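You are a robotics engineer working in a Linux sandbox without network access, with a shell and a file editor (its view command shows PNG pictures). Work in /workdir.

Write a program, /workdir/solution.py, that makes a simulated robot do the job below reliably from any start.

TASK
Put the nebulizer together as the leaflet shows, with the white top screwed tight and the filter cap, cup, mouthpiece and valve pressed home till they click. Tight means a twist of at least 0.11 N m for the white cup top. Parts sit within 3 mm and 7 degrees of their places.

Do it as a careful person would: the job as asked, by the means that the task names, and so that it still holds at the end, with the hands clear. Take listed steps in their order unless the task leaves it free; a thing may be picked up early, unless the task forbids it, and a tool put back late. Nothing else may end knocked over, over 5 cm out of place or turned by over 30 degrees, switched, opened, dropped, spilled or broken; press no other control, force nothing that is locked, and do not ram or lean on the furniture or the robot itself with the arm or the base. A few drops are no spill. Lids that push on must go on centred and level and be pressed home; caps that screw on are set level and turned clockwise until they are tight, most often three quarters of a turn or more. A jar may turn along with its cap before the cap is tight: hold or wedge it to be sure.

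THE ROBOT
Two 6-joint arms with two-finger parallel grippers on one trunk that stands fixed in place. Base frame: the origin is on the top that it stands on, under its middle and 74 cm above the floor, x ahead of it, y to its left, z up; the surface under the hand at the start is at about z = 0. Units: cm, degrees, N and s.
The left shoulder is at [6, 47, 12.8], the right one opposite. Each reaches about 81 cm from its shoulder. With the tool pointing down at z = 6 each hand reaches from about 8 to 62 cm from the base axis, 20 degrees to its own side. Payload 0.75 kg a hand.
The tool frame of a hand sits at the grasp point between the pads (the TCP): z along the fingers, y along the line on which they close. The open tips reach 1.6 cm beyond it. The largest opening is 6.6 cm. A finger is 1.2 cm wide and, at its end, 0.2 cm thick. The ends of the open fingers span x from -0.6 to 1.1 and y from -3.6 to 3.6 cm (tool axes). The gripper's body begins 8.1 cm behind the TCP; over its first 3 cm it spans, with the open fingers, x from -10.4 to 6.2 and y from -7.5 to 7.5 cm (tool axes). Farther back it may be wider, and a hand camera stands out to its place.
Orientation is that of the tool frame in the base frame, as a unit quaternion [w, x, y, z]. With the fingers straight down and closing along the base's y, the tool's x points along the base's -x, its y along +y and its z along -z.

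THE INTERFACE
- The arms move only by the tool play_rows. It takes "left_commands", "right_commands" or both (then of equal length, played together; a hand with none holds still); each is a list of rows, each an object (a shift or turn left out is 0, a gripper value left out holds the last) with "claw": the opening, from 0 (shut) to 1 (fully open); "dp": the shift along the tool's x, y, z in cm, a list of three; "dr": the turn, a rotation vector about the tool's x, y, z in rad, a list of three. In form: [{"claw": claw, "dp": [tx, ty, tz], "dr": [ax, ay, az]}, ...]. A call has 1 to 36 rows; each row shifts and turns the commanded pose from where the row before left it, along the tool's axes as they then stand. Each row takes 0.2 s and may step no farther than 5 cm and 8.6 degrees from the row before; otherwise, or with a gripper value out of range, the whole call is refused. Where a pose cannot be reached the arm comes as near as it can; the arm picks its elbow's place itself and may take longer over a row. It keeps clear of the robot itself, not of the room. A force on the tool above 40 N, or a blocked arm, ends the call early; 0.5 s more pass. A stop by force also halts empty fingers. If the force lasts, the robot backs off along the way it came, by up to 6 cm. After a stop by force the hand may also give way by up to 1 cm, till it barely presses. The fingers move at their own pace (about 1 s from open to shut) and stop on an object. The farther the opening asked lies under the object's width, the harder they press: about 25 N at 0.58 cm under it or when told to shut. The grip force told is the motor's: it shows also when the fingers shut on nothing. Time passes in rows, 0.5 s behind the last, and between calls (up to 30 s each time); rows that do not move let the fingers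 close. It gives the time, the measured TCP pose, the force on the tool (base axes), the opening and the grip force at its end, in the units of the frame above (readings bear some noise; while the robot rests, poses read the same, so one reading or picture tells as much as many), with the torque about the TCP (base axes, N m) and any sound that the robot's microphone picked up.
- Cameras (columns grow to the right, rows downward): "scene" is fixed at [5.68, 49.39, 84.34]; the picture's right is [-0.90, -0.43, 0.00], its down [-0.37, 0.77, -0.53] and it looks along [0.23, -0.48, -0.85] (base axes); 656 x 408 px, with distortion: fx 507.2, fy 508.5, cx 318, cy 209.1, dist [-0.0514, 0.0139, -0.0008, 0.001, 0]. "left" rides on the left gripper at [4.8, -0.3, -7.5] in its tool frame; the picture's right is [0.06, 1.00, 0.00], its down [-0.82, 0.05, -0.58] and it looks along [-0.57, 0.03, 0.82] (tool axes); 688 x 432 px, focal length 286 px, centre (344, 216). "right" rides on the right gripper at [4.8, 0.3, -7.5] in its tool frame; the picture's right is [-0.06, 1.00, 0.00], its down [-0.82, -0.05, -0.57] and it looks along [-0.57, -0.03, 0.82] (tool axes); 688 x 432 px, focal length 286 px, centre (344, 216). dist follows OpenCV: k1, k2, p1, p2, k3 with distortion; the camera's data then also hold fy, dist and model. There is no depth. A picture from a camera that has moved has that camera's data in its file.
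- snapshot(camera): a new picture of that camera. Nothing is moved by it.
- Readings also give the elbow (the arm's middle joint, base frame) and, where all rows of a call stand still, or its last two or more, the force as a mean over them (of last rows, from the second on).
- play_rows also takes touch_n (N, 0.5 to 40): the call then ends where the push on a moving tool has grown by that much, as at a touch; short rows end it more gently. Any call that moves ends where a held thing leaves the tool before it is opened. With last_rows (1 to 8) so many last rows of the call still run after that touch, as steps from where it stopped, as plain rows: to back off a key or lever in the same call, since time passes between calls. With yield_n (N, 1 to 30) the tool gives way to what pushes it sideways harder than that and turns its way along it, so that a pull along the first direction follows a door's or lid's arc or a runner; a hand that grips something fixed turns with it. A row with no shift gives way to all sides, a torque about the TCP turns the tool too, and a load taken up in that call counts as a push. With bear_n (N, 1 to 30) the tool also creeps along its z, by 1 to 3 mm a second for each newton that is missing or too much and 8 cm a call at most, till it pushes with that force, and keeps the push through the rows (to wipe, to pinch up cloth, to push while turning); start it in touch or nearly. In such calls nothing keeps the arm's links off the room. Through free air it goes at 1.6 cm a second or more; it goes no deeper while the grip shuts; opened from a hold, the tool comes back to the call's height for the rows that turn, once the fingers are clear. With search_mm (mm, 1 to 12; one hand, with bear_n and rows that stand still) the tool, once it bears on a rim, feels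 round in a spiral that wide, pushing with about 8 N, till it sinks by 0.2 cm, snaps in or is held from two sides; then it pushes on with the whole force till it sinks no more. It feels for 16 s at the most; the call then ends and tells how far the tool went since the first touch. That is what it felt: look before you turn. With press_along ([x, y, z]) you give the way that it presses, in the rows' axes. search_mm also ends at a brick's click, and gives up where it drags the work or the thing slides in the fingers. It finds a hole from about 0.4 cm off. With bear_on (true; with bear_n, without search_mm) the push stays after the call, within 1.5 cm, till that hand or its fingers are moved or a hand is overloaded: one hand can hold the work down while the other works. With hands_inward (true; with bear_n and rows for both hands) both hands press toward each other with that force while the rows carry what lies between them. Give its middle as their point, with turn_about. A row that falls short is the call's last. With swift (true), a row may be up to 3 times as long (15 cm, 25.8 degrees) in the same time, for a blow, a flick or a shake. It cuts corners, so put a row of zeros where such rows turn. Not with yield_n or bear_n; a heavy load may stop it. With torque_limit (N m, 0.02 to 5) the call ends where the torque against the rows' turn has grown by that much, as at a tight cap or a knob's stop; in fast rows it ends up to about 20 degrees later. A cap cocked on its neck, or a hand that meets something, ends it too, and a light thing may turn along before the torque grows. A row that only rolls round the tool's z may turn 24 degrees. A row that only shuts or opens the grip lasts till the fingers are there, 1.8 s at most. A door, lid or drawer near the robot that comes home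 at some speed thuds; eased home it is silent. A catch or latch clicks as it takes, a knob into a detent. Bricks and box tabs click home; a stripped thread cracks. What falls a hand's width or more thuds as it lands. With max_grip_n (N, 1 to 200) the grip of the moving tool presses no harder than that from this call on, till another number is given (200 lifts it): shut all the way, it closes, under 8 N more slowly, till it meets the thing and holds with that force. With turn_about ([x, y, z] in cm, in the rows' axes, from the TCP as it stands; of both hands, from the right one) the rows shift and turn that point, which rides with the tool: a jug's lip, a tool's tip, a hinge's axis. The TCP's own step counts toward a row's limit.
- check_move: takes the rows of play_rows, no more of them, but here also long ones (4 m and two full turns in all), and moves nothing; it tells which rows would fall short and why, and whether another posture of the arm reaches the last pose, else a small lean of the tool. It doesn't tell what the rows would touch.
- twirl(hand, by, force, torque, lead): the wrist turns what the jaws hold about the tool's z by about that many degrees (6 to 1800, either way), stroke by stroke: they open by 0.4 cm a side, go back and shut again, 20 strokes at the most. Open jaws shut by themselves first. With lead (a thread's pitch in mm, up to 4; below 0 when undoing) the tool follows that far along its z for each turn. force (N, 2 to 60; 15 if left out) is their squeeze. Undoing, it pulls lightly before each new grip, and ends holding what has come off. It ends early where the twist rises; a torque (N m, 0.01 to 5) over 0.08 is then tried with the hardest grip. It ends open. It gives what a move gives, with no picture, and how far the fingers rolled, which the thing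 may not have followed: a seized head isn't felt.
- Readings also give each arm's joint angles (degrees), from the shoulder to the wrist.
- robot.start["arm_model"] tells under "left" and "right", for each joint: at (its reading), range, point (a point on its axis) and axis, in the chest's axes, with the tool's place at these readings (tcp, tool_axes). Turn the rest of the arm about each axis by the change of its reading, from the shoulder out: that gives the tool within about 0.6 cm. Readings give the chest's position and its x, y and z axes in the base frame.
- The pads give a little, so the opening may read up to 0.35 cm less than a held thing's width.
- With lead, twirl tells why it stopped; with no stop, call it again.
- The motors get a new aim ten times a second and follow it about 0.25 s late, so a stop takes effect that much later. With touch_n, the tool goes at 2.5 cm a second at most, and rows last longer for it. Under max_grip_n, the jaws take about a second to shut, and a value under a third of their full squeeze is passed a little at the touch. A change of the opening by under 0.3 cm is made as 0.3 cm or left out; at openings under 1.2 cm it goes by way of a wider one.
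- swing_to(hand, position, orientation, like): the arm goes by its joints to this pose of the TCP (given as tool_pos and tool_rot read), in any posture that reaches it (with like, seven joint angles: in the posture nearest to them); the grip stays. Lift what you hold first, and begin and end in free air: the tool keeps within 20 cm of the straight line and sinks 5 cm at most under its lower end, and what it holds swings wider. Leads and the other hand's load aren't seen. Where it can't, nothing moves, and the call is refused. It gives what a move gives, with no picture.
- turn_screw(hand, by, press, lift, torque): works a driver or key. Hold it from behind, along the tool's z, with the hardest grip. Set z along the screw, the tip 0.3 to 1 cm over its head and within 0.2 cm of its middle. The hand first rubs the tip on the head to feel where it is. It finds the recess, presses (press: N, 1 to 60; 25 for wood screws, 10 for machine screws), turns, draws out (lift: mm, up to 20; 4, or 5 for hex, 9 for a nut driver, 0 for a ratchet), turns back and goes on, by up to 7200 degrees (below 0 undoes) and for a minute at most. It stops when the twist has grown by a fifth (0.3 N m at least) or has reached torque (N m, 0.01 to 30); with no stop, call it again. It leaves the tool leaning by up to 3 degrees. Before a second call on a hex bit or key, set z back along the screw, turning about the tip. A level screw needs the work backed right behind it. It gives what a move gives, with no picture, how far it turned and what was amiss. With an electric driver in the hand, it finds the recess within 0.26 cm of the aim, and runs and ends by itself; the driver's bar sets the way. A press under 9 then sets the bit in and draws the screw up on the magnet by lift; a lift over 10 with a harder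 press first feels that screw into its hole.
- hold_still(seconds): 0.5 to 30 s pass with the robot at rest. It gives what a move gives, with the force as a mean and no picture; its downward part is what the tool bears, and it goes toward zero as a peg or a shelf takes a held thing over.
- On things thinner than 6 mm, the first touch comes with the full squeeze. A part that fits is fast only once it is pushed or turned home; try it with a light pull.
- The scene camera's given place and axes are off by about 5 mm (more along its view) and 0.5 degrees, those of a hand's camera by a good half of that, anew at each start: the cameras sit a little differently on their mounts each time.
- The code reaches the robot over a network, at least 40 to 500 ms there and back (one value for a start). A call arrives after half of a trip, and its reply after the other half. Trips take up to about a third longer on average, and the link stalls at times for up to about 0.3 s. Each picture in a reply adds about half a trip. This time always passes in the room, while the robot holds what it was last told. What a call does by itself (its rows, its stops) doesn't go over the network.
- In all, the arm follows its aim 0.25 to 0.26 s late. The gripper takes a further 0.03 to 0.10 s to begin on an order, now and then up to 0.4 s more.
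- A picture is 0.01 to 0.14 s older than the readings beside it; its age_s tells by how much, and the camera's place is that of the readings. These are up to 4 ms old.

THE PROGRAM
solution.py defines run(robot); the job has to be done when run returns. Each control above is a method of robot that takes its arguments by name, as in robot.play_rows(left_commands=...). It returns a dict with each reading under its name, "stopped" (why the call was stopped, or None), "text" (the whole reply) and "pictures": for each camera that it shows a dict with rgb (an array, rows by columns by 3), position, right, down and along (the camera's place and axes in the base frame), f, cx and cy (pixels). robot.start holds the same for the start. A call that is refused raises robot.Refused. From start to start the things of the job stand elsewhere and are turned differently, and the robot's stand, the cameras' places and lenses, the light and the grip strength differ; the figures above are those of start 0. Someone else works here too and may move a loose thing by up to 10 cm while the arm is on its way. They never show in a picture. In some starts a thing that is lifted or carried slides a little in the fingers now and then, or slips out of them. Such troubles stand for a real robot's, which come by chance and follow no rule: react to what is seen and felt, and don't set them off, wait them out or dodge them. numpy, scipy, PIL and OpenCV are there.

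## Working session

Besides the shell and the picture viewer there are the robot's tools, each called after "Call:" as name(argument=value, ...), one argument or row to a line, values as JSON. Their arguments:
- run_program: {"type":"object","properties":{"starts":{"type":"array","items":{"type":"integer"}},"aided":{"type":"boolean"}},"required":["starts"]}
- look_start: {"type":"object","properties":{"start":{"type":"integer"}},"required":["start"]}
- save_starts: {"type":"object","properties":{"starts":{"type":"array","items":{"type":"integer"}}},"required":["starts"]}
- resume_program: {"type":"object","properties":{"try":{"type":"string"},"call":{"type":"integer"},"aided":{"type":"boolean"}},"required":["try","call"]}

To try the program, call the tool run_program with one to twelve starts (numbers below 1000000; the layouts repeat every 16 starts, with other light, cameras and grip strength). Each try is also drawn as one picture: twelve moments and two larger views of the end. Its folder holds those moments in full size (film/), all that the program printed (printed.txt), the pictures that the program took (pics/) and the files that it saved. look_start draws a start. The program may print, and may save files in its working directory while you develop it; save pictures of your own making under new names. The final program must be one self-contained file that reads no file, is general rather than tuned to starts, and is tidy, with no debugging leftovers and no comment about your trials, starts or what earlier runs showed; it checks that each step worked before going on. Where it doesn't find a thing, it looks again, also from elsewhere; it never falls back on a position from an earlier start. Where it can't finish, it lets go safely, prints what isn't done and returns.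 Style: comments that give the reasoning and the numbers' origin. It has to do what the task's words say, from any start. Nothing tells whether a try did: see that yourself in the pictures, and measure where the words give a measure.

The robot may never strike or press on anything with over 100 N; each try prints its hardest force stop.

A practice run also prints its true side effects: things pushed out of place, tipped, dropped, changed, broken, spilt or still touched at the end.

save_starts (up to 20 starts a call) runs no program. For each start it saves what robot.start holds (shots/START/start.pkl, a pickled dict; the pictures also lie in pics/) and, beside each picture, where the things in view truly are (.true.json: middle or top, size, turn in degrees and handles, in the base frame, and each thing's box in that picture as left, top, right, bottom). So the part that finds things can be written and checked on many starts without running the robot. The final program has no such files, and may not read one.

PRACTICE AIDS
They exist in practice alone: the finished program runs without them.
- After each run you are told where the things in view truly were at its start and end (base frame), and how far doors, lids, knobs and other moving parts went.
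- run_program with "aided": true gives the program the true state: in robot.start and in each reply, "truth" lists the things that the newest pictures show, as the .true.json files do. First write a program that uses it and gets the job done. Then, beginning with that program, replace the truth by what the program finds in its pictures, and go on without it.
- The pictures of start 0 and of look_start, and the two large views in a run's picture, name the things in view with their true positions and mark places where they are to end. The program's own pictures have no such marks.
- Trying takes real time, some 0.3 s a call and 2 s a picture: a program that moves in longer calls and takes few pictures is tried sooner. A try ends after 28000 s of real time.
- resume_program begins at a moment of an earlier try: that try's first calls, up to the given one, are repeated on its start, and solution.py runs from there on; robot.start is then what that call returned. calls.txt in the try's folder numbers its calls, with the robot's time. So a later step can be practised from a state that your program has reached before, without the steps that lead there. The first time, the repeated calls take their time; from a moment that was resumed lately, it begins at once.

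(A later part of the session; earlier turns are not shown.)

```bash
cd /workdir && cat src/10_geometry.py src/30_models.py src/40_vision.py
```

```text
"""Puts the nebulizer together in the leaflet's order: air filter, filter cap, cup,
baffle, white top, mouthpiece and valve.

The parts fit with a millimetre or two of play, while the fingertips lie several
millimetres and degrees from where they are read. So the work goes by the hand cameras.
Models of the things are laid on the edges in each picture, and a Kalman filter learns
from these fits both where the things stand and how each arm's readings err. The same
pictures tell how a part lies in the fingers, and whether anything has been moved.

A part counts as home once the pictures show it on its seat and, if it has to be fast,
its click was heard or its tight twist was felt. Till then the step is tried again from
wherever the part has got to.
"""

import copy
from collections import namedtuple
from contextlib import suppress
from functools import partial
from itertools import product

import cv2
import numpy as np
from scipy.spatial.transform import Rotation

UP = np.array([0.0, 0.0, 1.0])


# --------------------------------------------------------------------------
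# Geometry. Poses are 4 x 4 matrices; lengths are in cm, angles in degrees.
# --------------------------------------------------------------------------

def shift(x, y, z):
    pose = np.eye(4)
    pose[:3, 3] = x, y, z
    return pose


def turn(axis, degrees):
    """A turn about "x", "y" or "z"."""
    i, j = {"x": (1, 2), "y": (2, 0), "z": (0, 1)}[axis]
    cos, sin = np.cos(np.radians(degrees)), np.sin(np.radians(degrees))
    pose = np.eye(4)
    pose[i, i], pose[i, j], pose[j, i], pose[j, j] = cos, -sin, sin, cos
    return pose


def inverse(pose):
    result = np.eye(4)
    result[:3, :3] = pose[:3, :3].T
    result[:3, 3] = -pose[:3, :3].T @ pose[:3, 3]
    return result


def carry(pose, points):
    return np.asarray(points, float) @ pose[:3, :3].T + pose[:3, 3]


def nudged(pose, step):
    """The pose shifted by step[:3] and turned about its origin by step[3:]."""
    result = pose.copy()
    result[:3, :3] = Rotation.from_rotvec(step[3:], degrees=True).as_matrix() @ pose[:3, :3]
    result[:3, 3] += step[:3]
    return result


def step_between(first, second):
    """The step for which nudged(first, step) is second."""
    turned = Rotation.from_matrix(second[:3, :3] @ first[:3, :3].T)
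    return np.r_[second[:3, 3] - first[:3, 3], turned.as_rotvec(degrees=True)]


def step_count(step, length, angle):
    """Into how many pieces a step must be cut to keep each under a length and an angle."""
    return int(max(np.linalg.norm(step[:3]) / length, np.linalg.norm(step[3:]) / angle)) + 1


def heading(vector):
    return float(np.degrees(np.arctan2(vector[1], vector[0])))


def tilt_of(pose):
    return float(np.degrees(np.arccos(np.clip(pose[2, 2], -1, 1))))


def wrapped(angle, period=360.0):
    return (angle + period / 2) % period - period / 2


def lattice(xs, ys, zs):
    return np.array([(x, y, z) for x in xs for y in ys for z in zs], float)


def unit(vectors):
    return vectors / (np.linalg.norm(vectors, axis=-1, keepdims=True) + 1e-12)


# All sizes below were measured by laying these models on close pictures of the things.

# The finger on the tool's +y side, with its pad at y = 0: its outline as the hand's
# camera sees it, from the root of the pad over the tip to the back of the knuckle.
FINGER_OUTLINE = np.array([
    (-3.85, 1.01, -9.0), (-0.18, 0.03, 1.6), (0.79, 0.03, 1.6), (0.79, 0.16, 1.6),
    (1.57, 1.7, -2.0), (1.75, 2.0, -3.2), (1.75, 9.0, -3.2), (1.75, 9.0, -9.0)])
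DECK = 7.81        # the compressor's top
TRAY_FLOOR = 0.38


def fingers_shape(width):
    shape = Shape()
    for side in (1, -1):
        root, far, near, outer, back = (FINGER_OUTLINE[:5] + (0, width / 2, 0)) * (1, side, 1)
        shape.line(far, (far + root) / 2, (0, -side, 0), DARK)
        shape.line(far, near, UP, DARK, spacing=0.08)
        shape.line(outer, back, (1, 0, 0), DARK)
    return shape


def compressor_shape():
    shape = Shape()
    # The white housing on its blue base.
    shape.shoulder(DECK - 1.06, (7.42, 5.42), 1.06, BRIGHT, 0.29)
    shape.rim(0.65, 0.5, BLUE, "crease", core=(7.97, 5.98), spacing=0.47)
    shape.box((-7.42, -5.42, 0), (7.42, 5.42, DECK))
    shape.box((-8.38, -6.38, 0.75), (8.38, 6.38, DECK - 1.06))
    # The cup's square socket, bevelled inside, with the air outlet in its middle.
    x, outer, inner, top = 3.5, 1.845, 1.45, 9.08
    square = partial(shape.rim, radius=0, at=(x, 0), spacing=0.17)
    square(top, look=DARK, side="far", core=(outer, outer))
    square(top, look=BRIGHT, side="crease", core=(outer, outer))
    square(DECK, look=DARK, side="near", core=(outer, outer))
    square(top - 0.2, look=DARK, side="far", core=(inner, inner), hole=True)
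    square(DECK, look=DARK, side="near", core=(inner, inner), hole=True)
    shape.rim(DECK, 0.37, DARK, at=(x, 0), spacing=0.1)
    for side in (-1, 1):
        for face, height in ((inner, top - 0.2), (inner + 0.15, top)):
            low, high = sorted((side * face, side * outer))
            shape.box((x + low, -outer, DECK), (x + high, outer, height))
            shape.box((x - outer, low, DECK), (x + outer, high, height))
    # The filter's round socket, bevelled too.
    at, outer, inner, top = (-4.5, 0), 1.29, 0.96, 8.68
    shape.rim(top, outer, DARK, "far", at)
    shape.rim(top, outer, BRIGHT, "crease", at)
    shape.rim(DECK, outer, DARK, "near", at)
    shape.rim(top - 0.2, inner, DARK, "far", at, hole=True)
    shape.rim(DECK, inner, DARK, "near", at, hole=True)
    shape.tube(DECK, top - 0.2, inner, outer, at)
    shape.tube(DECK, top, inner + 0.12, outer, at)
    # The upright strokes of the word FILTER.
    for stroke in (-6.3, -5.61, -5.23, -4.44, -3.9, -3.2):
        for side in (-1, 1):
            edge = stroke + 0.075 * side
            shape.line((edge, -3.35, DECK), (edge, -2.65, DECK), (side, 0, 0), DARK)
    return shape


def tray_shape():
    shape = Shape()
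    shape.rim(1.02, 1.25, GRAY, "far", core=(7.235, 7.235), spacing=0.3)
    shape.rim(0.37, 1.25, GRAY, "near", core=(7.19, 7.19), spacing=0.3)
    for low, high in ((-8.4, -8.1), (8.1, 8.4)):
        shape.box((low, -8.1, 0), (high, 8.1, 1.02))
        shape.box((-8.1, low, 0), (8.1, high, 1.02))
    return shape


def peg_shape():
    shape = Shape()
    shape.tube(0, 1.6, SOLID, 1.05)
    return shape


def leaflet_shape():
    """Its origin lies under its lower edge; the sheet leans back by 30 degrees."""
    shape = Shape()
    shape.line((-21, 0, 0.45), (21, 0, 0.45), -UP, WHITE, 0.6)
    for side in (-1, 1):
        shape.line((side * 21, 0, 0.45), (side * 21, 14.9, 26.4), (side, 0, 0), WHITE, 0.6)
    for z in range(2, 27, 3):
        shape.box((-20.8, 0.575 * z - 1, 0), (20.8, 19.2, z))
    return shape


def filter_shape():
    shape = Shape()
    shape.rim(2.0, 0.905, BRIGHT, "near", spacing=0.1)
    shape.rim(2.0, 0.905, EITHER, "far", spacing=0.1)
    shape.rim(0, 0.905, EITHER, "crease")
    shape.flanks(0, 2.0, 0.905, EITHER)
    shape.tube(0, 2.0, SOLID, 0.905)
    return shape


def squeezed_filter_shape(width, across):
    """Between the fingers the felt is oval, and it lies in the hand's shadow."""
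    shape = Shape()
    oval = loop(0.9, (0, 0), 0.1)[0]
    oval -= max(1 - width / 1.8, 0) * np.outer(oval @ across, across)
    shape.stub(oval + UP, oval + 2 * UP, EITHER, 4)
    shape.stub(oval + UP, oval, EITHER, 4)
    shape.tube(0, 2.0, SOLID, 0.6)
    return shape


def cap_shape():
    shape = Shape()
    shape.rim(2.3, 1.645, BLUE, "far")
    shape.rim(2.3, 1.645, EITHER, "crease")
    shape.rim(0.04, 1.645, BLUE, "near")
    shape.flanks(0.04, 2.3, 1.645, BLUE)
    shape.tube(0.04, 2.3, SOLID, 1.645)
    return shape


def cup_shape():
    shape = Shape()
    shape.rim(5.77, 2.08, BRIGHT, "far")
    shape.rim(5.77, 1.89, BRIGHT, hole=True)
    shape.rim(1.94, 2.09, EITHER, "crease")
    shape.flanks(1.94, 4.77, 2.09, EITHER)
    shape.tube(1.94, 5.77, 1.89, 2.09)
    shape.tube(1.94, 2.14, SOLID, 2.09)
    shape.box((-1.28, -1.28, 0), (1.28, 1.28, 1.94))
    return shape


def foot_shape():
    """The bevels of the cup's square foot, which shine through its clear plastic."""
    shape = Shape()
    shape.rim(0.03, 0, BRIGHT, "near", core=(1.36, 1.36), spacing=0.08)
    for corner in lattice((-1.33, 1.33), (-1.33, 1.33), [0]):
        shape.line(corner, corner + 1.8 * UP, np.cross(UP, corner), BRIGHT, 0.08)
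    shape.box((-1.21, -1.21, 0), (1.21, 1.21, 2))
    shape.tube(1.85, 5.8, SOLID, 2.25)
    return shape


def baffle_shape():
    shape = Shape()
    shape.rim(0.05, 1.19, GREEN, "near")
    shape.rim(0.25, 1.19, GREEN, "far")
    shape.rim(4.9, 0.57, GREEN, spacing=0.1)
    shape.flanks(3.0, 4.9, 0.57, GREEN)
    shape.tube(0.05, 0.25, SOLID, 1.19)
    shape.tube(0, 3.0, SOLID, 0.7)
    shape.tube(0, 4.9, SOLID, 0.57)
    return shape


def top_shape():
    shape = Shape()
    shape.rim(1.4, 2.5, EITHER)
    shape.rim(0, 2.5, EITHER, "crease")
    shape.rim(3.4, 0.858, BRIGHT, hole=True, spacing=0.1)
    shape.tube(0, 1.4, SOLID, 2.5)
    shape.tube(0, 3.4, 0.858, 1.05)
    return shape


def spout_shape(look=EITHER):
    shape = Shape()
    circle = loop(1, (0, 0), 0.15)[0][:, [0, 2, 1]]
    shape.stub(circle * (0.93, 0, 0.59) + (0, -1.2, 2.92),
               circle * (1.17, 0, 0.69) + (0, -4.22, 2.92), look, 16)
    shape.box((-0.85, -4.0, 2.72), (0.85, -1.2, 3.12))
    shape.box((-0.45, -4.0, 2.42), (0.45, -1.2, 3.42))
    return shape


def mouthpiece_shape():
    """Its tube alone; the spout is joined to it."""
    shape = Shape()
    shape.rim(4.5, 1.42, EITHER)
    shape.rim(4.5, 1.215, BRIGHT, hole=True)
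    shape.rim(0, 1.42, EITHER, "crease")
    shape.flanks(0, 4.5, 1.42, EITHER)
    shape.tube(0, 4.5, 1.215, 1.42)
    return shape


def valve_shape():
    shape = Shape()
    shape.rim(1.7, 1.494, ORANGE, "far")
    shape.rim(0.72, 1.494, ORANGE, "near")
    shape.flanks(0.72, 1.7, 1.494, ORANGE)
    shape.rim(1.85, 0.82, BLUE)   # a white disc
    shape.tube(0.72, 1.7, SOLID, 1.494)
    return shape


def fallen_shape(name):
    """A part's outline from any side. The edges above are those that light from
    overhead draws on a standing part, and are of no use once it has toppled."""
    look, drums = {   # each drum: its two heights and its radius
        "filter": (PALE, [(0, 2.0, 0.9)]),
        "cap": (BLUE, [(0.04, 2.35, 1.645)]),
        "cup": (PALE, [(1.95, 5.77, 2.12)]),
        "baffle": (GREEN, [(0.03, 0.27, 1.19), (0.27, 3.0, 0.68), (3.0, 4.9, 0.57)]),
        "top": (PALE, [(0, 1.4, 2.5), (1.4, 3.4, 1.1)]),
        "mouthpiece": (PALE, [(0, 4.5, 1.42)]),
        "valve": (ORANGE, [(0, 0.72, 1.15), (0.72, 1.7, 1.49)]),
    }[name]
    shape = spout_shape(look) if name == "mouthpiece" else Shape()
    for low, high, radius in drums:
        shape.prism(loop(radius, (0, 0), 0.15)[0], low, high, look)
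        shape.tube(low, high, SOLID, radius)
    if name == "cup":
        shape.prism(loop(0.2, (1.2, 1.2), 0.15)[0], 0, 1.4, look)
        shape.box((-1.3, -1.3, 0), (1.3, 1.3, 1.95))
    if name == "cap":   # its hollow tells it from one that stands the right way up
        shape.rim(0.04, 1.33, BRIGHT, hole=True, spacing=0.09)
    if name == "valve":
        shape.rim(1.85, 0.82, BLUE)
    return shape


# --------------------------------------------------------------------------
# Seeing: models are laid on the edges in a picture.
# --------------------------------------------------------------------------

class Body:
    """A shape at a pose."""

    def __init__(self, shape, pose):
        self.shape, self.pose = shape, pose

    def hull(self):
        return carry(self.pose, self.shape.hull())

    def distance(self, points):
        return self.shape.distance(carry(inverse(self.pose), points))

    def resting(self, level):
        """Its pose, raised or lowered till its lowest point is at that level."""
        return shift(0, 0, level - self.hull()[:, 2].min()) @ self.pose


def sample(image, pixels):
    """Bilinear values of an image at an array (n, m, 2) of columns and rows."""
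    return cv2.remap(image, pixels.astype(np.float32), None, cv2.INTER_LINEAR,
                     borderMode=cv2.BORDER_CONSTANT)


class View:
    """A hand camera's picture, and the pose that the camera is thought to have."""

    FAINT = 2.5   # grey levels per pixel; the grain stays below this after smoothing
    BURNT = 247   # grey level from which on the cameras clip
    GLARE = 0.35  # px by which blur and overexposure may move an edge

    def __init__(self, picture, pose):
        self.rgb = picture["rgb"]
        self.focal, self.centre = picture["f"], np.array([picture["cx"], picture["cy"]]) - 0.5
        self.pose = pose
        self.held = []     # what the hand holds in front of the camera
        self.shares = {}   # for each thing in sight, the share of its edges that is confirmed
        red, green, blue = cv2.split(cv2.GaussianBlur(self.rgb.astype(np.float32), (0, 0), 0.8))
        # The fourth channel is a ratio, so that shadows on the table make no edge in it.
        # In the fifth, even the shaded side of white plastic stands out from the wood.
        self.channels = np.dstack([(red + green + blue) / 3, blue - red, green - (red + blue) / 2,
                                   100 * np.log((blue + 8) / (red + 8)), blue])
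        self.free = np.zeros(self.rgb.shape[:2], np.float32)
        self.free[3:-3, 3:-3] = 1

    def project(self, points):
        local = carry(inverse(self.pose), points)
        depth = np.maximum(local[..., 2:], 0.1)
        return self.centre + self.focal * local[..., :2] / depth

    def edges_of(self, body, others=()):
        """The body's edge points that should be in sight: places, pixels, outward
        directions in the picture, pixels moved outward per cm, and looks."""
        eye = self.pose[:3, 3]
        own_eye = carry(inverse(body.pose), eye)
        points, tangents, normals, seen, looks = body.shape.outline(own_eye)
        seen = seen & ~body.shape.hides(own_eye, points, -0.02)
        points = carry(body.pose, points)
        for other in others:
            if other is not body:
                back = inverse(other.pose)
                seen &= ~other.shape.hides(carry(back, eye), carry(back, points), 0.12)
        pixels = self.project(points)
        depth = (points - eye) @ self.pose[:3, 2]
        seen &= (depth > 1) & (sample(self.free, pixels[None])[0] > 0.99)
        self.index = np.flatnonzero(seen)  #DEV
        points, pixels, depth, looks = points[seen], pixels[seen], depth[seen], looks[seen]
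        # An edge moves in the picture only as it leaves its plane through the eye.
        plane = np.cross(points - eye, tangents[seen] @ body.pose[:3, :3].T)
        plane *= np.sign(np.sum(plane * (normals[seen] @ body.pose[:3, :3].T), 1))[:, None]
        outward = plane @ self.pose[:3, :2]
        length = np.linalg.norm(outward, axis=1, keepdims=True) + 1e-9
        return points, pixels, outward / length, plane / length * self.focal / depth[:, None], looks

    def match(self, pixels, outward, looks, reach):
        """How far outward (px) the picture has such an edge, and a weight (0: none)."""
        if not len(pixels):
            return np.zeros(0), np.zeros(0)
        offsets = np.arange(-reach - 1, reach + 1.01, 0.5)
        line = pixels[:, None] + outward[:, None] * offsets[:, None]
        rows = np.arange(len(pixels))
        values = sample(self.channels, line)[rows, :, looks[:, 0]]
        fall = values[:, :-2] - values[:, 2:]
        fall = np.where(looks[:, 1:] == 0, np.abs(fall), fall * looks[:, 1:])
        before, middle, after = fall[:, :-2], fall[:, 1:-1], fall[:, 2:]
        peak = (middle >= before) & (middle > after) & (middle > self.FAINT)
        peak &= sample(self.free, line)[:, 2:-2] > 0.99
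        offsets = offsets[2:-2]
        merit = peak * np.sqrt(np.abs(middle)) * np.exp(-0.7 * (offsets / reach) ** 2)
        best = merit.argmax(1)
        before, middle, after = before[rows, best], middle[rows, best], after[rows, best]
        fine = 0.25 * (after - before) / np.maximum(2 * middle - before - after, 1e-6)
        weight = peak[rows, best] * np.clip(middle / (3 * self.FAINT), 0, 1)
        return np.where(weight > 0, offsets[best] + fine, 0), weight

    def agreement(self, body, others=(), within=1.2):
        """The share of the body's edge points in sight that the picture confirms,
        and their number."""
        _, pixels, outward, _, looks = self.edges_of(body, others)
        distance, weight = self.match(pixels, outward, looks, 2)
        found = (weight > 0) & (np.abs(distance) < within)
        if not found.any():
            return 0.0, 0
        # Where the picture is burnt out, white on white can make no edge.
        burnt = sample(self.channels, pixels[None])[0, :, 0] > self.BURNT
        excused = burnt & np.isin(looks[:, 0], (0, 4)) & (looks[:, 1] >= 0)
        return found.sum() / max(np.sum(found | ~excused), len(found) / 2), found.sum()

    def hide_fingers(self, tool, width):
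        """Takes the fingers, with a margin, out of what counts as seen."""
        covered = np.zeros(self.free.shape, np.uint8)
        for side in (1, -1):
            corners = (FINGER_OUTLINE + (0, width / 2, 0)) * (1, side, 1)
            pixels = self.project(carry(tool, corners))
            cv2.fillPoly(covered, [np.round(pixels).astype(np.int32)], 1)
        self.free[cv2.dilate(covered, np.ones((7, 7), np.uint8)) > 0] = 0

    def fit(self, body, doubt, others=()):
        """Moves the body till its edges lie on the picture's.

        `doubt` is the covariance of its present pose, as a step. Each round looks for
        edges within a shrinking reach and takes a robust least-squares step. A seventh
        unknown takes up the glare by which bright areas spread into dark ones.
        Returns the information (inverse covariance) that the edges gave."""
        root = np.diag(np.full(7, self.GLARE))
        root[:6, :6] = np.linalg.cholesky(doubt + 1e-10 * np.eye(6))
        first, moved = body.pose, np.zeros(7)
        reach, last_rounds = None, 2
        while last_rounds:
            points, pixels, outward, gain, looks = self.edges_of(body, others)
            if len(points) < 8:
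                return np.zeros((6, 6))
            lever = points - body.pose[:3, 3]
            slopes = np.c_[gain, np.radians(np.cross(lever, gain)), looks[:, 1]]
            rows = slopes @ root
            reach = (min(2.5 * np.median(np.linalg.norm(rows, axis=1)) + 2, 14)
                     if reach is None else max(0.68 * reach, 2))
            last_rounds -= reach == 2
            distances, weights = self.match(pixels, outward, looks, reach)
            distances = distances - rows[:, 6] * moved[6]
            step = np.zeros(7)
            for scale in np.geomspace(reach, max(reach / 5, 0.45), 6):
                # Neighbours along an edge err alike, so each counts for little.
                trust = 0.4 * weights / (1 + ((distances - rows @ step) / scale) ** 2)
                step = np.linalg.solve((rows.T * trust) @ rows + np.eye(7),
                                       (rows.T * trust) @ distances - moved)
            moved += step
            body.pose = nudged(first, root[:6] @ moved)
        full = (slopes.T * trust) @ slopes
        return full[:6, :6] - np.outer(full[6, :6], full[6, :6]) / (full[6, 6] + self.GLARE ** -2)

    def contrasts(self, body, weights, others=()):
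        """For each edge point, a weighted sum of the light just inside, on and just
        outside it, squashed to -1..1 so that no single strong edge prevails."""
        _, pixels, across, _, _ = self.edges_of(body, others)
        if not len(pixels):
            return np.zeros(1)
        light = sample(self.channels, pixels[:, None] + across[:, None] * [[-1.7], [0], [1.7]])
        return np.tanh(light[..., 0] @ weights / 8)

    def likely_poses(self, shape, stances, middle, half, grid, blur, others=()):
        """The eight poses at which the shape's edges meet the picture's best, out of
        `stances` shifted over a level grid (cm) that reaches `half` round `middle`."""
        soft = cv2.GaussianBlur(self.channels, (0, 0), blur)
        cells = 14   # a tile of so many grid cells is seen from nearly one direction
        tiles = int(np.ceil(2 * half / (cells * grid)))
        ticks = (np.arange(cells) - (cells - 1) / 2) * grid
        offsets = lattice(ticks, ticks, [0])
        ticks = (np.arange(tiles) - (tiles - 1) / 2) * cells * grid
        scored = []
        for tile in lattice(ticks, ticks, [0]) + middle:
            for stance in stances:
                body = Body(shape, shift(*tile) @ stance)
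                points, _, outward, _, looks = self.edges_of(body, others)
                if len(points) < 25:
                    continue
                some = np.linspace(0, len(points) - 1, min(len(points), 130)).astype(int)
                pixels = self.project(points[some, None] + offsets)
                across = outward[some, None] * blur
                fall = sample(soft, pixels - across) - sample(soft, pixels + across)
                fall, sign = fall[np.arange(len(some)), :, looks[some, 0]], looks[some, 1:]
                fall = np.where(sign == 0, np.abs(fall) - self.FAINT, fall * sign)
                score = np.mean(np.tanh(fall / 12) * sample(self.free, pixels), axis=0)
                scored.append((score.max() * len(points) ** 0.5,
                               shift(*offsets[score.argmax()]) @ body.pose))
        return [pose for _, pose in sorted(scored, key=lambda entry: -entry[0])[:8]]
```

```bash
cd /workdir && cat src/50_arm.py src/60_world.py
```

```text
# --------------------------------------------------------------------------
# The arms.
# --------------------------------------------------------------------------

PINCH = np.array([0.25, 0.0, 1.5])   # where the fingertips hold a thing, in the tool's frame
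WIDEST = 6.6
# Points on the gripper's body and the wrist, from the robot's description.
PALM = np.r_[lattice(np.linspace(-10.4, 6.2, 8), np.linspace(-7.5, 7.5, 7), (-8.1, -11.5)),
             lattice((-4, 0, 4), (-4, 0, 4), (-15, -19, -23))]


class Trouble(Exception):
    """A step did not go as it should."""


class OutOfReach(Trouble):
    """No hand can get there; nothing has moved."""


class Hopeless(Trouble):
    """Trying again would not help."""


def camera_pose(picture):
    pose = shift(*picture["position"])
    axes = np.transpose([picture["right"], picture["down"], picture["along"]])
    pose[:3, :3] = Rotation.from_matrix(axes).as_matrix()
    return pose


class Load(Body):
    """A part in the fingers, in the tool's frame. It was taken from `source`,
    and is to go on its seat turned by `yaw`."""

    def __init__(self, name, shape, pose, source, yaw):
        super().__init__(shape, pose)
        self.name, self.source, self.yaw = name, source, yaw
        self.settled = pose   # where it lay after it last slid
        self.refusals = 0


class Arm:
    """One arm. Poses given to it and taken from it are true ones: `errors`, which
    the World keeps up to date from the pictures, tell how they differ from readings."""

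    # Standard deviations of the errors, from the robot's description: six joint
    # offsets, the sag of six joints under the hand's weight, the shoulder's place,
    # the camera's step on its mount, and a step of the tool that these leave over.
    ERRORS = np.r_[0.7, 0.8, 0.8, 2.5, 2.5, 2.5, 0.01, 0.6, 0.8, 0.5, 0.8, 0.01, 0.6, 0.3, 0.15,
                   0.3, 0.3, 0.3, 0.3, 0.3, 0.3, 0.025, 0.025, 0.025, 0.08, 0.08, 0.1]
    MOUNT, REST = slice(15, 21), slice(21, 27)
    # Degrees by which friction keeps each joint behind its command, unloaded and for each
    # unit of burden: a little under the true dead band, so that no move overshoots.
    FRICTION = np.array([[0.1, 0.55, 0.37, 0.15, 0.25, 0.2], [0, 0.38, 0, 0, 0, 0]])
    STIFFNESS = np.array([43, 265, 227, 10, 45, 10])   # N m per rad

    def __init__(self, robot, side):
        self.robot, self.side = robot, side
        model = robot.start["arm_model"][side]
        joints = [0, 1, 3, 4, 5, 6]   # the third of the seven listed is rigid
        points = np.array(model["point"])[joints] + robot.start["chest position"]
        tool = shift(*np.add(model["tcp"], robot.start["chest position"]))
        tool[:3, :3] = Rotation.from_matrix(np.transpose(model["tool_axes"])).as_matrix()
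        self.limits = np.array(model["range"])[joints] + (2, -2)
        self.mirror = np.sign(model["axis"][0][2])
        self.shoulder = points[1]
        links = np.diff([points[1], points[2], points[4], tool[:3, 3]], axis=0)
        self.upper, self.fore, self.hand = np.linalg.norm(links, axis=1)
        self.crank = np.degrees(np.arccos(links[0, 2] / self.upper)) * np.sign(
            links[0, :2] @ links[1, :2]) - model["at"][1]
        self.mount = inverse(tool) @ camera_pose(robot.start["pictures"][side])
        self.errors = np.zeros(len(self.ERRORS))
        self.load = None
        self.fence = None        # a thing too tall to pass over
        self.clicked = False     # whether the part in work was heard to click home
        self.read(robot.start)
        self.aim = self.joints   # the joints' command
        self.lag = np.zeros(6)   # by how much it leads them against friction

    def chain(self, joints):
        """The tool's pose by the readings, and each joint's axis and a point on it."""
        swung = shift(*self.shoulder) @ turn("z", self.mirror * joints[0])
        elbow = swung @ turn("y", joints[1] + self.crank) @ shift(0, 0, self.upper)
        wrist = (elbow @ turn("y", joints[2] - self.crank - 90) @ shift(self.fore, 0, 0)
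                 @ turn("x", self.mirror * joints[3]))
        tool = (wrist @ turn("y", joints[4] + 90) @ turn("z", self.mirror * joints[5])
                @ shift(0, 0, self.hand))
        axes = np.array([self.mirror * UP, swung[:3, 1], swung[:3, 1], self.mirror * wrist[:3, 0],
                         wrist[:3, 1], self.mirror * tool[:3, 2]])
        return tool, axes, np.array([swung, swung, elbow, wrist, wrist, wrist])[:, :3, 3]

    def unchain(self, tool):
        """The joints that read as this tool pose; the elbow is straight if it is too far."""
        wrist = tool[:3, 3] - self.hand * tool[:3, 2] - self.shoulder
        span = min(np.linalg.norm(wrist), self.upper + self.fore - 1e-6)
        lean = np.degrees(np.arctan2(np.hypot(wrist[0], wrist[1]), wrist[2]))
        links = np.array([self.upper, self.fore])
        cosines = (links ** 2 + span ** 2 - links[::-1] ** 2) / (2 * links * span)
        at_shoulder, at_wrist = np.degrees(np.arccos(np.clip(cosines, -1, 1)))
        second = lean - at_shoulder - self.crank
        forearm = turn("z", heading(wrist)) @ turn("y", lean + at_wrist - 90)
        local = forearm[:3, :3].T @ tool[:3, :3]
        return np.array([
            self.mirror * heading(wrist), second, lean + at_wrist - second,
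            self.mirror * heading((-local[2, 2], local[1, 2])),
            np.degrees(np.arccos(np.clip(local[0, 2], -1, 1))),
            self.mirror * heading((-local[0, 0], local[0, 1]))])

    def burden(self, joints):
        """Each joint's lever on the hand's weight, which acts some 12 cm behind the TCP,
        in units of a usual 50 cm."""
        tool, axes, points = self.chain(joints)
        return -np.cross(axes, carry(tool, (0, 0, -12)) - points)[:, 2] / 50

    def winding(self):
        """For each joint, the rad by which it gives to each N on the fingertips,
        and the cm that these move for each rad."""
        tool, axes, points = self.chain(self.joints + self.errors[:6])
        levers = np.cross(axes, carry(tool, PINCH) - points)
        return levers / 100 / self.STIFFNESS[:, None], levers

    def true_tool(self, joints, errors):
        tool = self.chain(joints + errors[:6] + errors[6:12] * self.burden(joints))[0]
        return nudged(shift(*errors[12:15]) @ tool, errors[self.REST])

    def true_camera(self, errors):
        return self.true_tool(self.joints, errors) @ nudged(self.mount, errors[self.MOUNT])

    @property
    def tool(self):
        return self.true_tool(self.joints, self.errors)

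    def joints_for(self, tool):
        """The joint readings at which the tool truly has this pose."""
        read = tool
        for _ in range(3):
            read = nudged(read, step_between(self.true_tool(self.unchain(read), self.errors), tool))
        return self.unchain(read)

    def can_hold(self, joints, bend=25, spare=5):
        """Whether the joints are in range with `spare` degrees to go, and the elbow and the
        wrist bent enough to move the tool in any direction. Near full stretch the readings
        also err irregularly."""
        lowest, highest = self.limits.T
        return bool(np.all((joints - spare > lowest) & (joints + spare < highest))
                    and min(joints[2] - self.crank, joints[4]) > bend)

    def read(self, reply):
        w, x, y, z = reply[self.side + "_tool_rot"]
        tool = shift(*reply[self.side + "_tool_pos"])
        tool[:3, :3] = Rotation.from_quat([x, y, z, w]).as_matrix()
        self.joints = self.unchain(tool)
        self.width = reply[self.side + "_width"]
        self.reply = reply

    def play(self, rows, **options):
        try:
            self.read(self.robot.play_rows(**{self.side + "_commands": rows}, **options))
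        except self.robot.Refused as refusal:
            raise Trouble(f"the robot refused a move ({refusal})") from refusal
        sounds = self.reply.get("heard") or ""
        self.clicked = (self.clicked or "snap" in sounds) and "pop" not in sounds
        return self.reply["stopped"]

    def send(self, aims, rest=1):
        """Moves the command through these joint angles. Returns why it stopped, if it did."""
        rows = []
        for aim in aims:
            step = step_between(np.eye(4), inverse(self.chain(self.aim)[0]) @ self.chain(aim)[0])
            count = step_count(step, 4.5, 8)   # a row may step 5 cm and 8.6 degrees
            poses = [nudged(np.eye(4), step * k / count) for k in range(count + 1)]
            for here, there in zip(poses, poses[1:]):
                row = step_between(np.eye(4), inverse(here) @ there)
                rows.append({"dp": row[:3].tolist(), "dr": np.radians(row[3:]).tolist()})
            self.aim = aim
        rows += [{}] * rest
        for first in range(0, len(rows), 36):
            stopped = self.play(rows[first:first + 36])
            if stopped:   # the robot then takes the measured pose as its command
                self.aim, self.lag = self.joints, np.zeros(6)
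                break
        if self.load and (self.width < 0.5 * PARTS[self.load.name].width
                          or "left the tool" in (stopped or "")):
            name, self.load = self.load.name, None
            raise Trouble(f"the {name} slipped out of the fingers")
        return stopped

    def follow(self, path, free=True, push=0):
        """Takes the joints along a path, bearing down with `push` N. The command leads each
        joint by its friction. In free air, where the joints came to rest tells where the
        command stands, which the robot does not report."""
        if free:
            self.aim = self.aim + 0.6 * (self.joints + self.lag - self.aim)
        aims, before, wound = [], self.joints, np.degrees(self.winding()[0] @ UP) * -push
        for joints in path:
            friction = self.FRICTION[0] + self.FRICTION[1] * np.abs(self.burden(joints))
            self.lag = np.clip(self.lag + 6 * (joints - before), -friction, friction)
            aims.append(joints + self.lag + wound)
            before = joints
        if self.send(aims):
            raise Trouble(f"the {self.side} hand met something")

    def line(self, first, last, pace):
        """Joints along the straight line between two poses, `pace` cm apart at most.
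        Where a joint is at the end of its range, the tool leaves the line a little."""
        step = step_between(first, last)
        count = step_count(step, pace, 5)
        return [np.clip(self.joints_for(nudged(first, step * k / count)), *self.limits.T)
                for k in range(1, count + 1)]

    def move(self, pose, pace=1.0, **options):
        if not self.can_hold(self.joints_for(pose), bend=3, spare=-1):
            raise OutOfReach(f"the {self.side} arm cannot reach far enough")
        self.follow(self.line(self.tool, pose, pace), **options)

    def line_up(self, pose):
        """Friction leaves each move off by up to a millimetre or two, by chance. So the
        move is repeated till the tool has come to rest within 0.6 mm sideways."""
        for _ in range(3):
            if np.hypot(*step_between(pose, self.tool)[:2]) > 0.06:
                self.move(pose)

    def rise(self, height):
        above = self.raised(self.tool, self.tool[2, 3] + height)
        self.follow(self.line(self.tool, above, 0.8), free=False)

    def raised(self, pose, height=0.0):
        """The pose at that height or above, drawn in as far as the arm's length
        and the fence ask."""
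        pose = shift(0, 0, max(height - pose[2, 3], 0)) @ pose
        inward = shift(*unit((self.shoulder - pose[:3, 3]) * (1, 1, 0)))
        for _ in range(20):
            fenced = self.fence and self.fence.distance(carry(pose, PALM)) < 0.8
            if self.joints_for(pose)[2] - self.crank > 20 and not fenced:
                break
            pose = inward @ pose
        return pose

    def travel(self, pose, height):
        """Rises, swings over joint by joint, which keeps each in its range, and sinks."""
        first, last = self.raised(self.tool, height), self.raised(pose, height)
        start, end = self.joints_for(first), self.joints_for(last)
        stations = [self.tool, first]
        for joints in np.linspace(start, end, int(np.abs(end - start).max() / 15) + 2)[1:]:
            stations.append(self.raised(self.true_tool(joints, self.errors), height))
        stations.append(pose)
        self.follow([joints for here, there in zip(stations, stations[1:])
                     for joints in self.line(here, there, 2.2)])

    def bear_down(self, most, deepest):
        """Presses down harder and harder, till a click is heard, the force is `most` N
        or the fingertips have sunk by `deepest` cm, and eases off again.

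        A command that merely lay lower would bend the soft wrist aside. So each joint
        is wound up by its share of a downward force, and of a level force that undoes
        most of the fingertips' drift. The winding also tells the force more steadily
        than the motors do, though friction takes up to 12 N of it."""
        start, clicked = carry(self.tool, PINCH), self.clicked
        for _ in range(most // 3 + 8):
            winding, levers = self.winding()
            give = levers.T @ winding   # cm per N
            wound = np.radians(self.aim - self.joints - self.lag)
            force = -np.linalg.solve(give, wound @ levers)[2]
            *drift, rise = carry(self.tool, PINCH) - start
            log('   push', carry(self.tool, PINCH) - start, round(force, 1), self.reply.get(self.side + '_mean force'), self.width)  #DEV
            if (self.clicked != clicked or force > most or -rise > deepest
                    or self.reply[self.side + "_force"][2] > 36):   # the robot stops at 40 N
                break
            back = np.linalg.solve(give[:2, :2], drift) * -0.8
            down = 3.5 * max(1 - np.dot(drift, drift) / 0.25 ** 2, 0)
            more = np.degrees(winding @ np.r_[back, -down])
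            if self.send([self.aim + more / 2, self.aim + more], rest=2):
                break
        self.relax()

    def relax(self):
        """Brings the command back to where the joints are."""
        self.lag = np.zeros(6)
        self.send(np.linspace(self.aim, self.joints, 4)[1:])

    def jaws(self, width, **options):
        self.play([{"claw": float(np.clip(width / WIDEST, 0, 1))}, {}], **options)


# --------------------------------------------------------------------------
# What is known: one Kalman filter over the arms' errors and the things' poses.
# --------------------------------------------------------------------------

def spread(*deviations):
    return np.diag(np.square(deviations))


# One way in which a thing may show: a shape, its poses on a level floor, the grid (cm) and
# blur (px) with which it is sought, and how far a pose so found may be from the true one.
Guise = namedtuple("Guise", "shape stances grid blur deviations")

# The share and the number of a thing's edge points that a picture confirms, the squared
# deviations by which the fit moved it, and the arguments for World.update.
Sighting = namedtuple("Sighting", "share found surprise evidence")


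class World:
    def __init__(self, robot, arms, names):
        self.robot, self.arms = robot, arms
        self.things = {}
        self.bases = {}   # for a thing that stands on another, that other
        self.slots, size = {}, 0   # where each arm's and each thing's unknowns lie
        for key in [*arms, *names]:
            length = len(Arm.ERRORS) if key in arms else 6
            self.slots[key] = np.arange(size, size + length)
            size += length
        self.doubt = np.zeros((size, size))
        for arm in arms:
            self.renew(self.slots[arm], Arm.ERRORS)

    def renew(self, slots, deviations):
        """Makes these unknowns independent of all that was seen so far."""
        self.doubt[slots, :] = 0
        self.doubt[:, slots] = 0
        self.doubt[slots, slots] = np.square(deviations)

    def put(self, name, body, deviations, base=None):
        """Enters a thing. If it stands on another, it shares the doubt about that one."""
        self.things[name], self.bases[name] = body, base
        self.renew(self.slots[name], deviations)
        if base:
            link = np.eye(len(self.doubt))
            link[np.ix_(self.slots[name], self.slots[base])] = self.lever(base, name)
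            self.doubt = link @ self.doubt @ link.T

    def loosen(self, name, deviations):
        """Allows for the thing having been moved, along with what stands on it."""
        link = np.zeros((len(self.doubt), 6))
        for other in self.things:
            if name in (other, self.bases[other]):
                link[self.slots[other]] = self.lever(name, other)
        self.doubt += link @ spread(*deviations) @ link.T

    def lever(self, first, second):
        return lever_of((self.things[second].pose - self.things[first].pose)[:3, 3])

    def clearance(self, points, skip=()):
        return min((thing.distance(points) for name, thing in self.things.items()
                    if name not in skip), default=99.0)

    def view(self, arm):
        picture = self.robot.snapshot(camera=arm.side)["pictures"][arm.side]
        arm.joints = arm.unchain(camera_pose(picture) @ inverse(arm.mount))
        arm.errors[Arm.REST] = 0
        self.renew(self.slots[arm][Arm.REST], Arm.ERRORS[Arm.REST])
        view = View(picture, arm.true_camera(arm.errors))
        view.hide_fingers(arm.tool, arm.width)
        if arm.load:
            view.held.append(Body(arm.load.shape, arm.tool @ arm.load.pose))
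        return view

    def update(self, slopes, doubt, step, information):
        """Takes in a fit that moved a pose by `step` under the prior `doubt`;
        `slopes` tells how that pose depends on the unknowns."""
        cross = self.doubt @ slopes.T
        change = cross @ np.linalg.solve(doubt, step)
        learnt = np.linalg.solve(np.eye(6) + information @ doubt, information)
        self.doubt -= cross @ learnt @ cross.T
        self.doubt = (self.doubt + self.doubt.T) / 2
        for arm in self.arms:
            arm.errors += change[self.slots[arm]]
        for name, thing in self.things.items():
            thing.pose = nudged(thing.pose, change[self.slots[name]])

    def find_mount(self, arm, picture):
        """Finds how the camera sits on the hand from the fingers in its picture."""
        view = View(picture, nudged(arm.mount, arm.errors[Arm.MOUNT]))
        # The fingers are nearly black; capping the brightness blanks other edges.
        light = view.channels[..., 0]
        np.minimum(light, 0.6 * np.percentile(light, 75), out=light)
        slopes = np.zeros((6, len(self.doubt)))
        slopes[:, self.slots[arm][Arm.MOUNT]] = -lever_of(-view.pose[:3, 3])
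        doubt = slopes @ self.doubt @ slopes.T + spread(0.02, 0.02, 0.04, 0.15, 0.15, 0.15)
        shape, fits = fingers_shape(arm.width), []
        stances = [shift(0, 0, z) for z in (-0.6, -0.3, 0, 0.3, 0.6)]
        for start in view.likely_poses(shape, stances, (0, 0, 0), 1, 0.15, 4)[:3]:
            fingers = Body(shape, start)
            information = view.fit(fingers, doubt)
            fits.append((view.agreement(fingers)[0], fingers.pose, information))
        share, pose, information = max(fits, key=lambda fit: fit[0])
        if share > 0.75:
            self.update(slopes, doubt, step_between(np.eye(4), pose), information)

    def prior(self, arm, view, name):
        """How the thing's apparent pose in the view depends on the unknowns, and its
        covariance. The models' own faults add to that, more so from far away."""
        camera = np.transpose([step_between(view.pose, arm.true_camera(arm.errors + 0.01 * one))
                               for one in np.eye(len(arm.errors))]) / 0.01
        away = self.things[name].pose[:3, 3] - view.pose[:3, 3]
        slopes = np.zeros((6, len(self.doubt)))
        slopes[:, self.slots[name]] = np.eye(6)
        slopes[:, self.slots[arm]] = -lever_of(away) @ camera
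        faults = spread(0.015, 0.015, 0.03, 0.15, 0.15, 0.1) * max(away @ away / 15 ** 2, 1) ** 1.5
        return slopes, slopes @ self.doubt @ slopes.T + faults

    def compare(self, arm, view, name):
        """Fits the thing where it is expected; None if too little of it is in sight."""
        thing = self.things[name]
        others = [*(body for body in self.things.values() if body is not thing), *view.held]
        if len(view.edges_of(thing, others)[0]) < 30:
            return None
        slopes, doubt = self.prior(arm, view, name)
        seen = Body(thing.shape, thing.pose)
        information = view.fit(seen, doubt, others)
        step = step_between(thing.pose, seen.pose)
        surprise = step @ np.linalg.solve(doubt, step)   # 40 is far beyond chance
        share, found = view.agreement(seen, others) if surprise < 40 else (0.0, 0)
        return Sighting(share, found, surprise, (slopes, doubt, step, information))

    def observe(self, arm, view, name, enough):
        """Takes in a good fit. Returns the share of the thing's edges that the picture
        confirms, or None if too little of it is in sight."""
        sighting = self.compare(arm, view, name)
        if sighting and sighting.share >= enough:
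            self.update(*sighting.evidence)
            view.pose = arm.true_camera(arm.errors)
        return sighting and sighting.share

    def check(self, arm, view, name, enough):
        """Like observe. But if that makes for a clearly good fit, it allows for the thing
        having been nudged, or for the hand being farther off than the arm's errors say.
        The other things in the picture then tell which it was."""
        share = self.observe(arm, view, name, enough)
        if share is not None and share < enough:
            doubt, rest = self.doubt.copy(), self.slots[arm][Arm.REST]
            self.doubt[rest, rest] += np.square([0.3, 0.3, 0.15, 0.3, 0.3, 0.5])
            self.loosen(name, (0.3, 0.3, 0.05, 0.3, 0.3, 3))
            again = self.observe(arm, view, name, enough + 0.2) or 0
            log('   nudged?', name, round(share, 2), round(again, 2))  #DEV
            if again >= enough + 0.2:
                return again
            self.doubt = doubt
        return share

    def search(self, arm, view, name, haunts, enough):
        """Looks for a thing that is not known yet, and takes in the best fit. Each haunt is
        a guise, and the middle and half width of a level square. Returns whether it is found."""
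        others, fits = [*self.things.values(), *view.held], []
        for guise, middle, half in haunts:
            for start in view.likely_poses(guise.shape, guise.stances, middle, half,
                                           guise.grid, guise.blur, others):
                self.put(name, Body(guise.shape, start), guise.deviations)
                if self.clearance([self.things[name].hull().mean(0)], [name, *FURNITURE]) < 0.6:
                    continue   # another part is there
                share, found, surprise, _ = self.compare(arm, view, name) or (0, 0, 0, None)
                # A thing that is largely hidden could be mistaken for much else.
                whole = guise.shape.outline(carry(inverse(start), view.pose[:3, 3]))[3].sum()
                if min(share, 1.6 * found / whole) >= enough:
                    # An edge that is not there says more than one that is.
                    fits.append((found - 1.5 * (found / share - found) - surprise, guise, start))
                    getattr(self, 'cands', []).append((fits[-1][0], share, found, whole, surprise, nudged(start, _[2])))  #DEV
        self.things.pop(name, None)
        if fits:
            _, guise, start = max(fits, key=lambda fit: fit[0])
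            self.put(name, Body(guise.shape, start), guise.deviations)
            self.observe(arm, view, name, enough)
        log('   search', name, sorted((round(f[0]) for f in fits), reverse=True)[:4], fits and (start[:3, 3], round(tilt_of(start))))  #DEV
        return bool(fits)


def lever_of(away):
    """Turns a step about one point into the same motion about a point `away` from it."""
    matrix = np.eye(6)
    matrix[:3, 3:] = np.radians(np.cross(np.eye(3), away)).T
    return matrix
```

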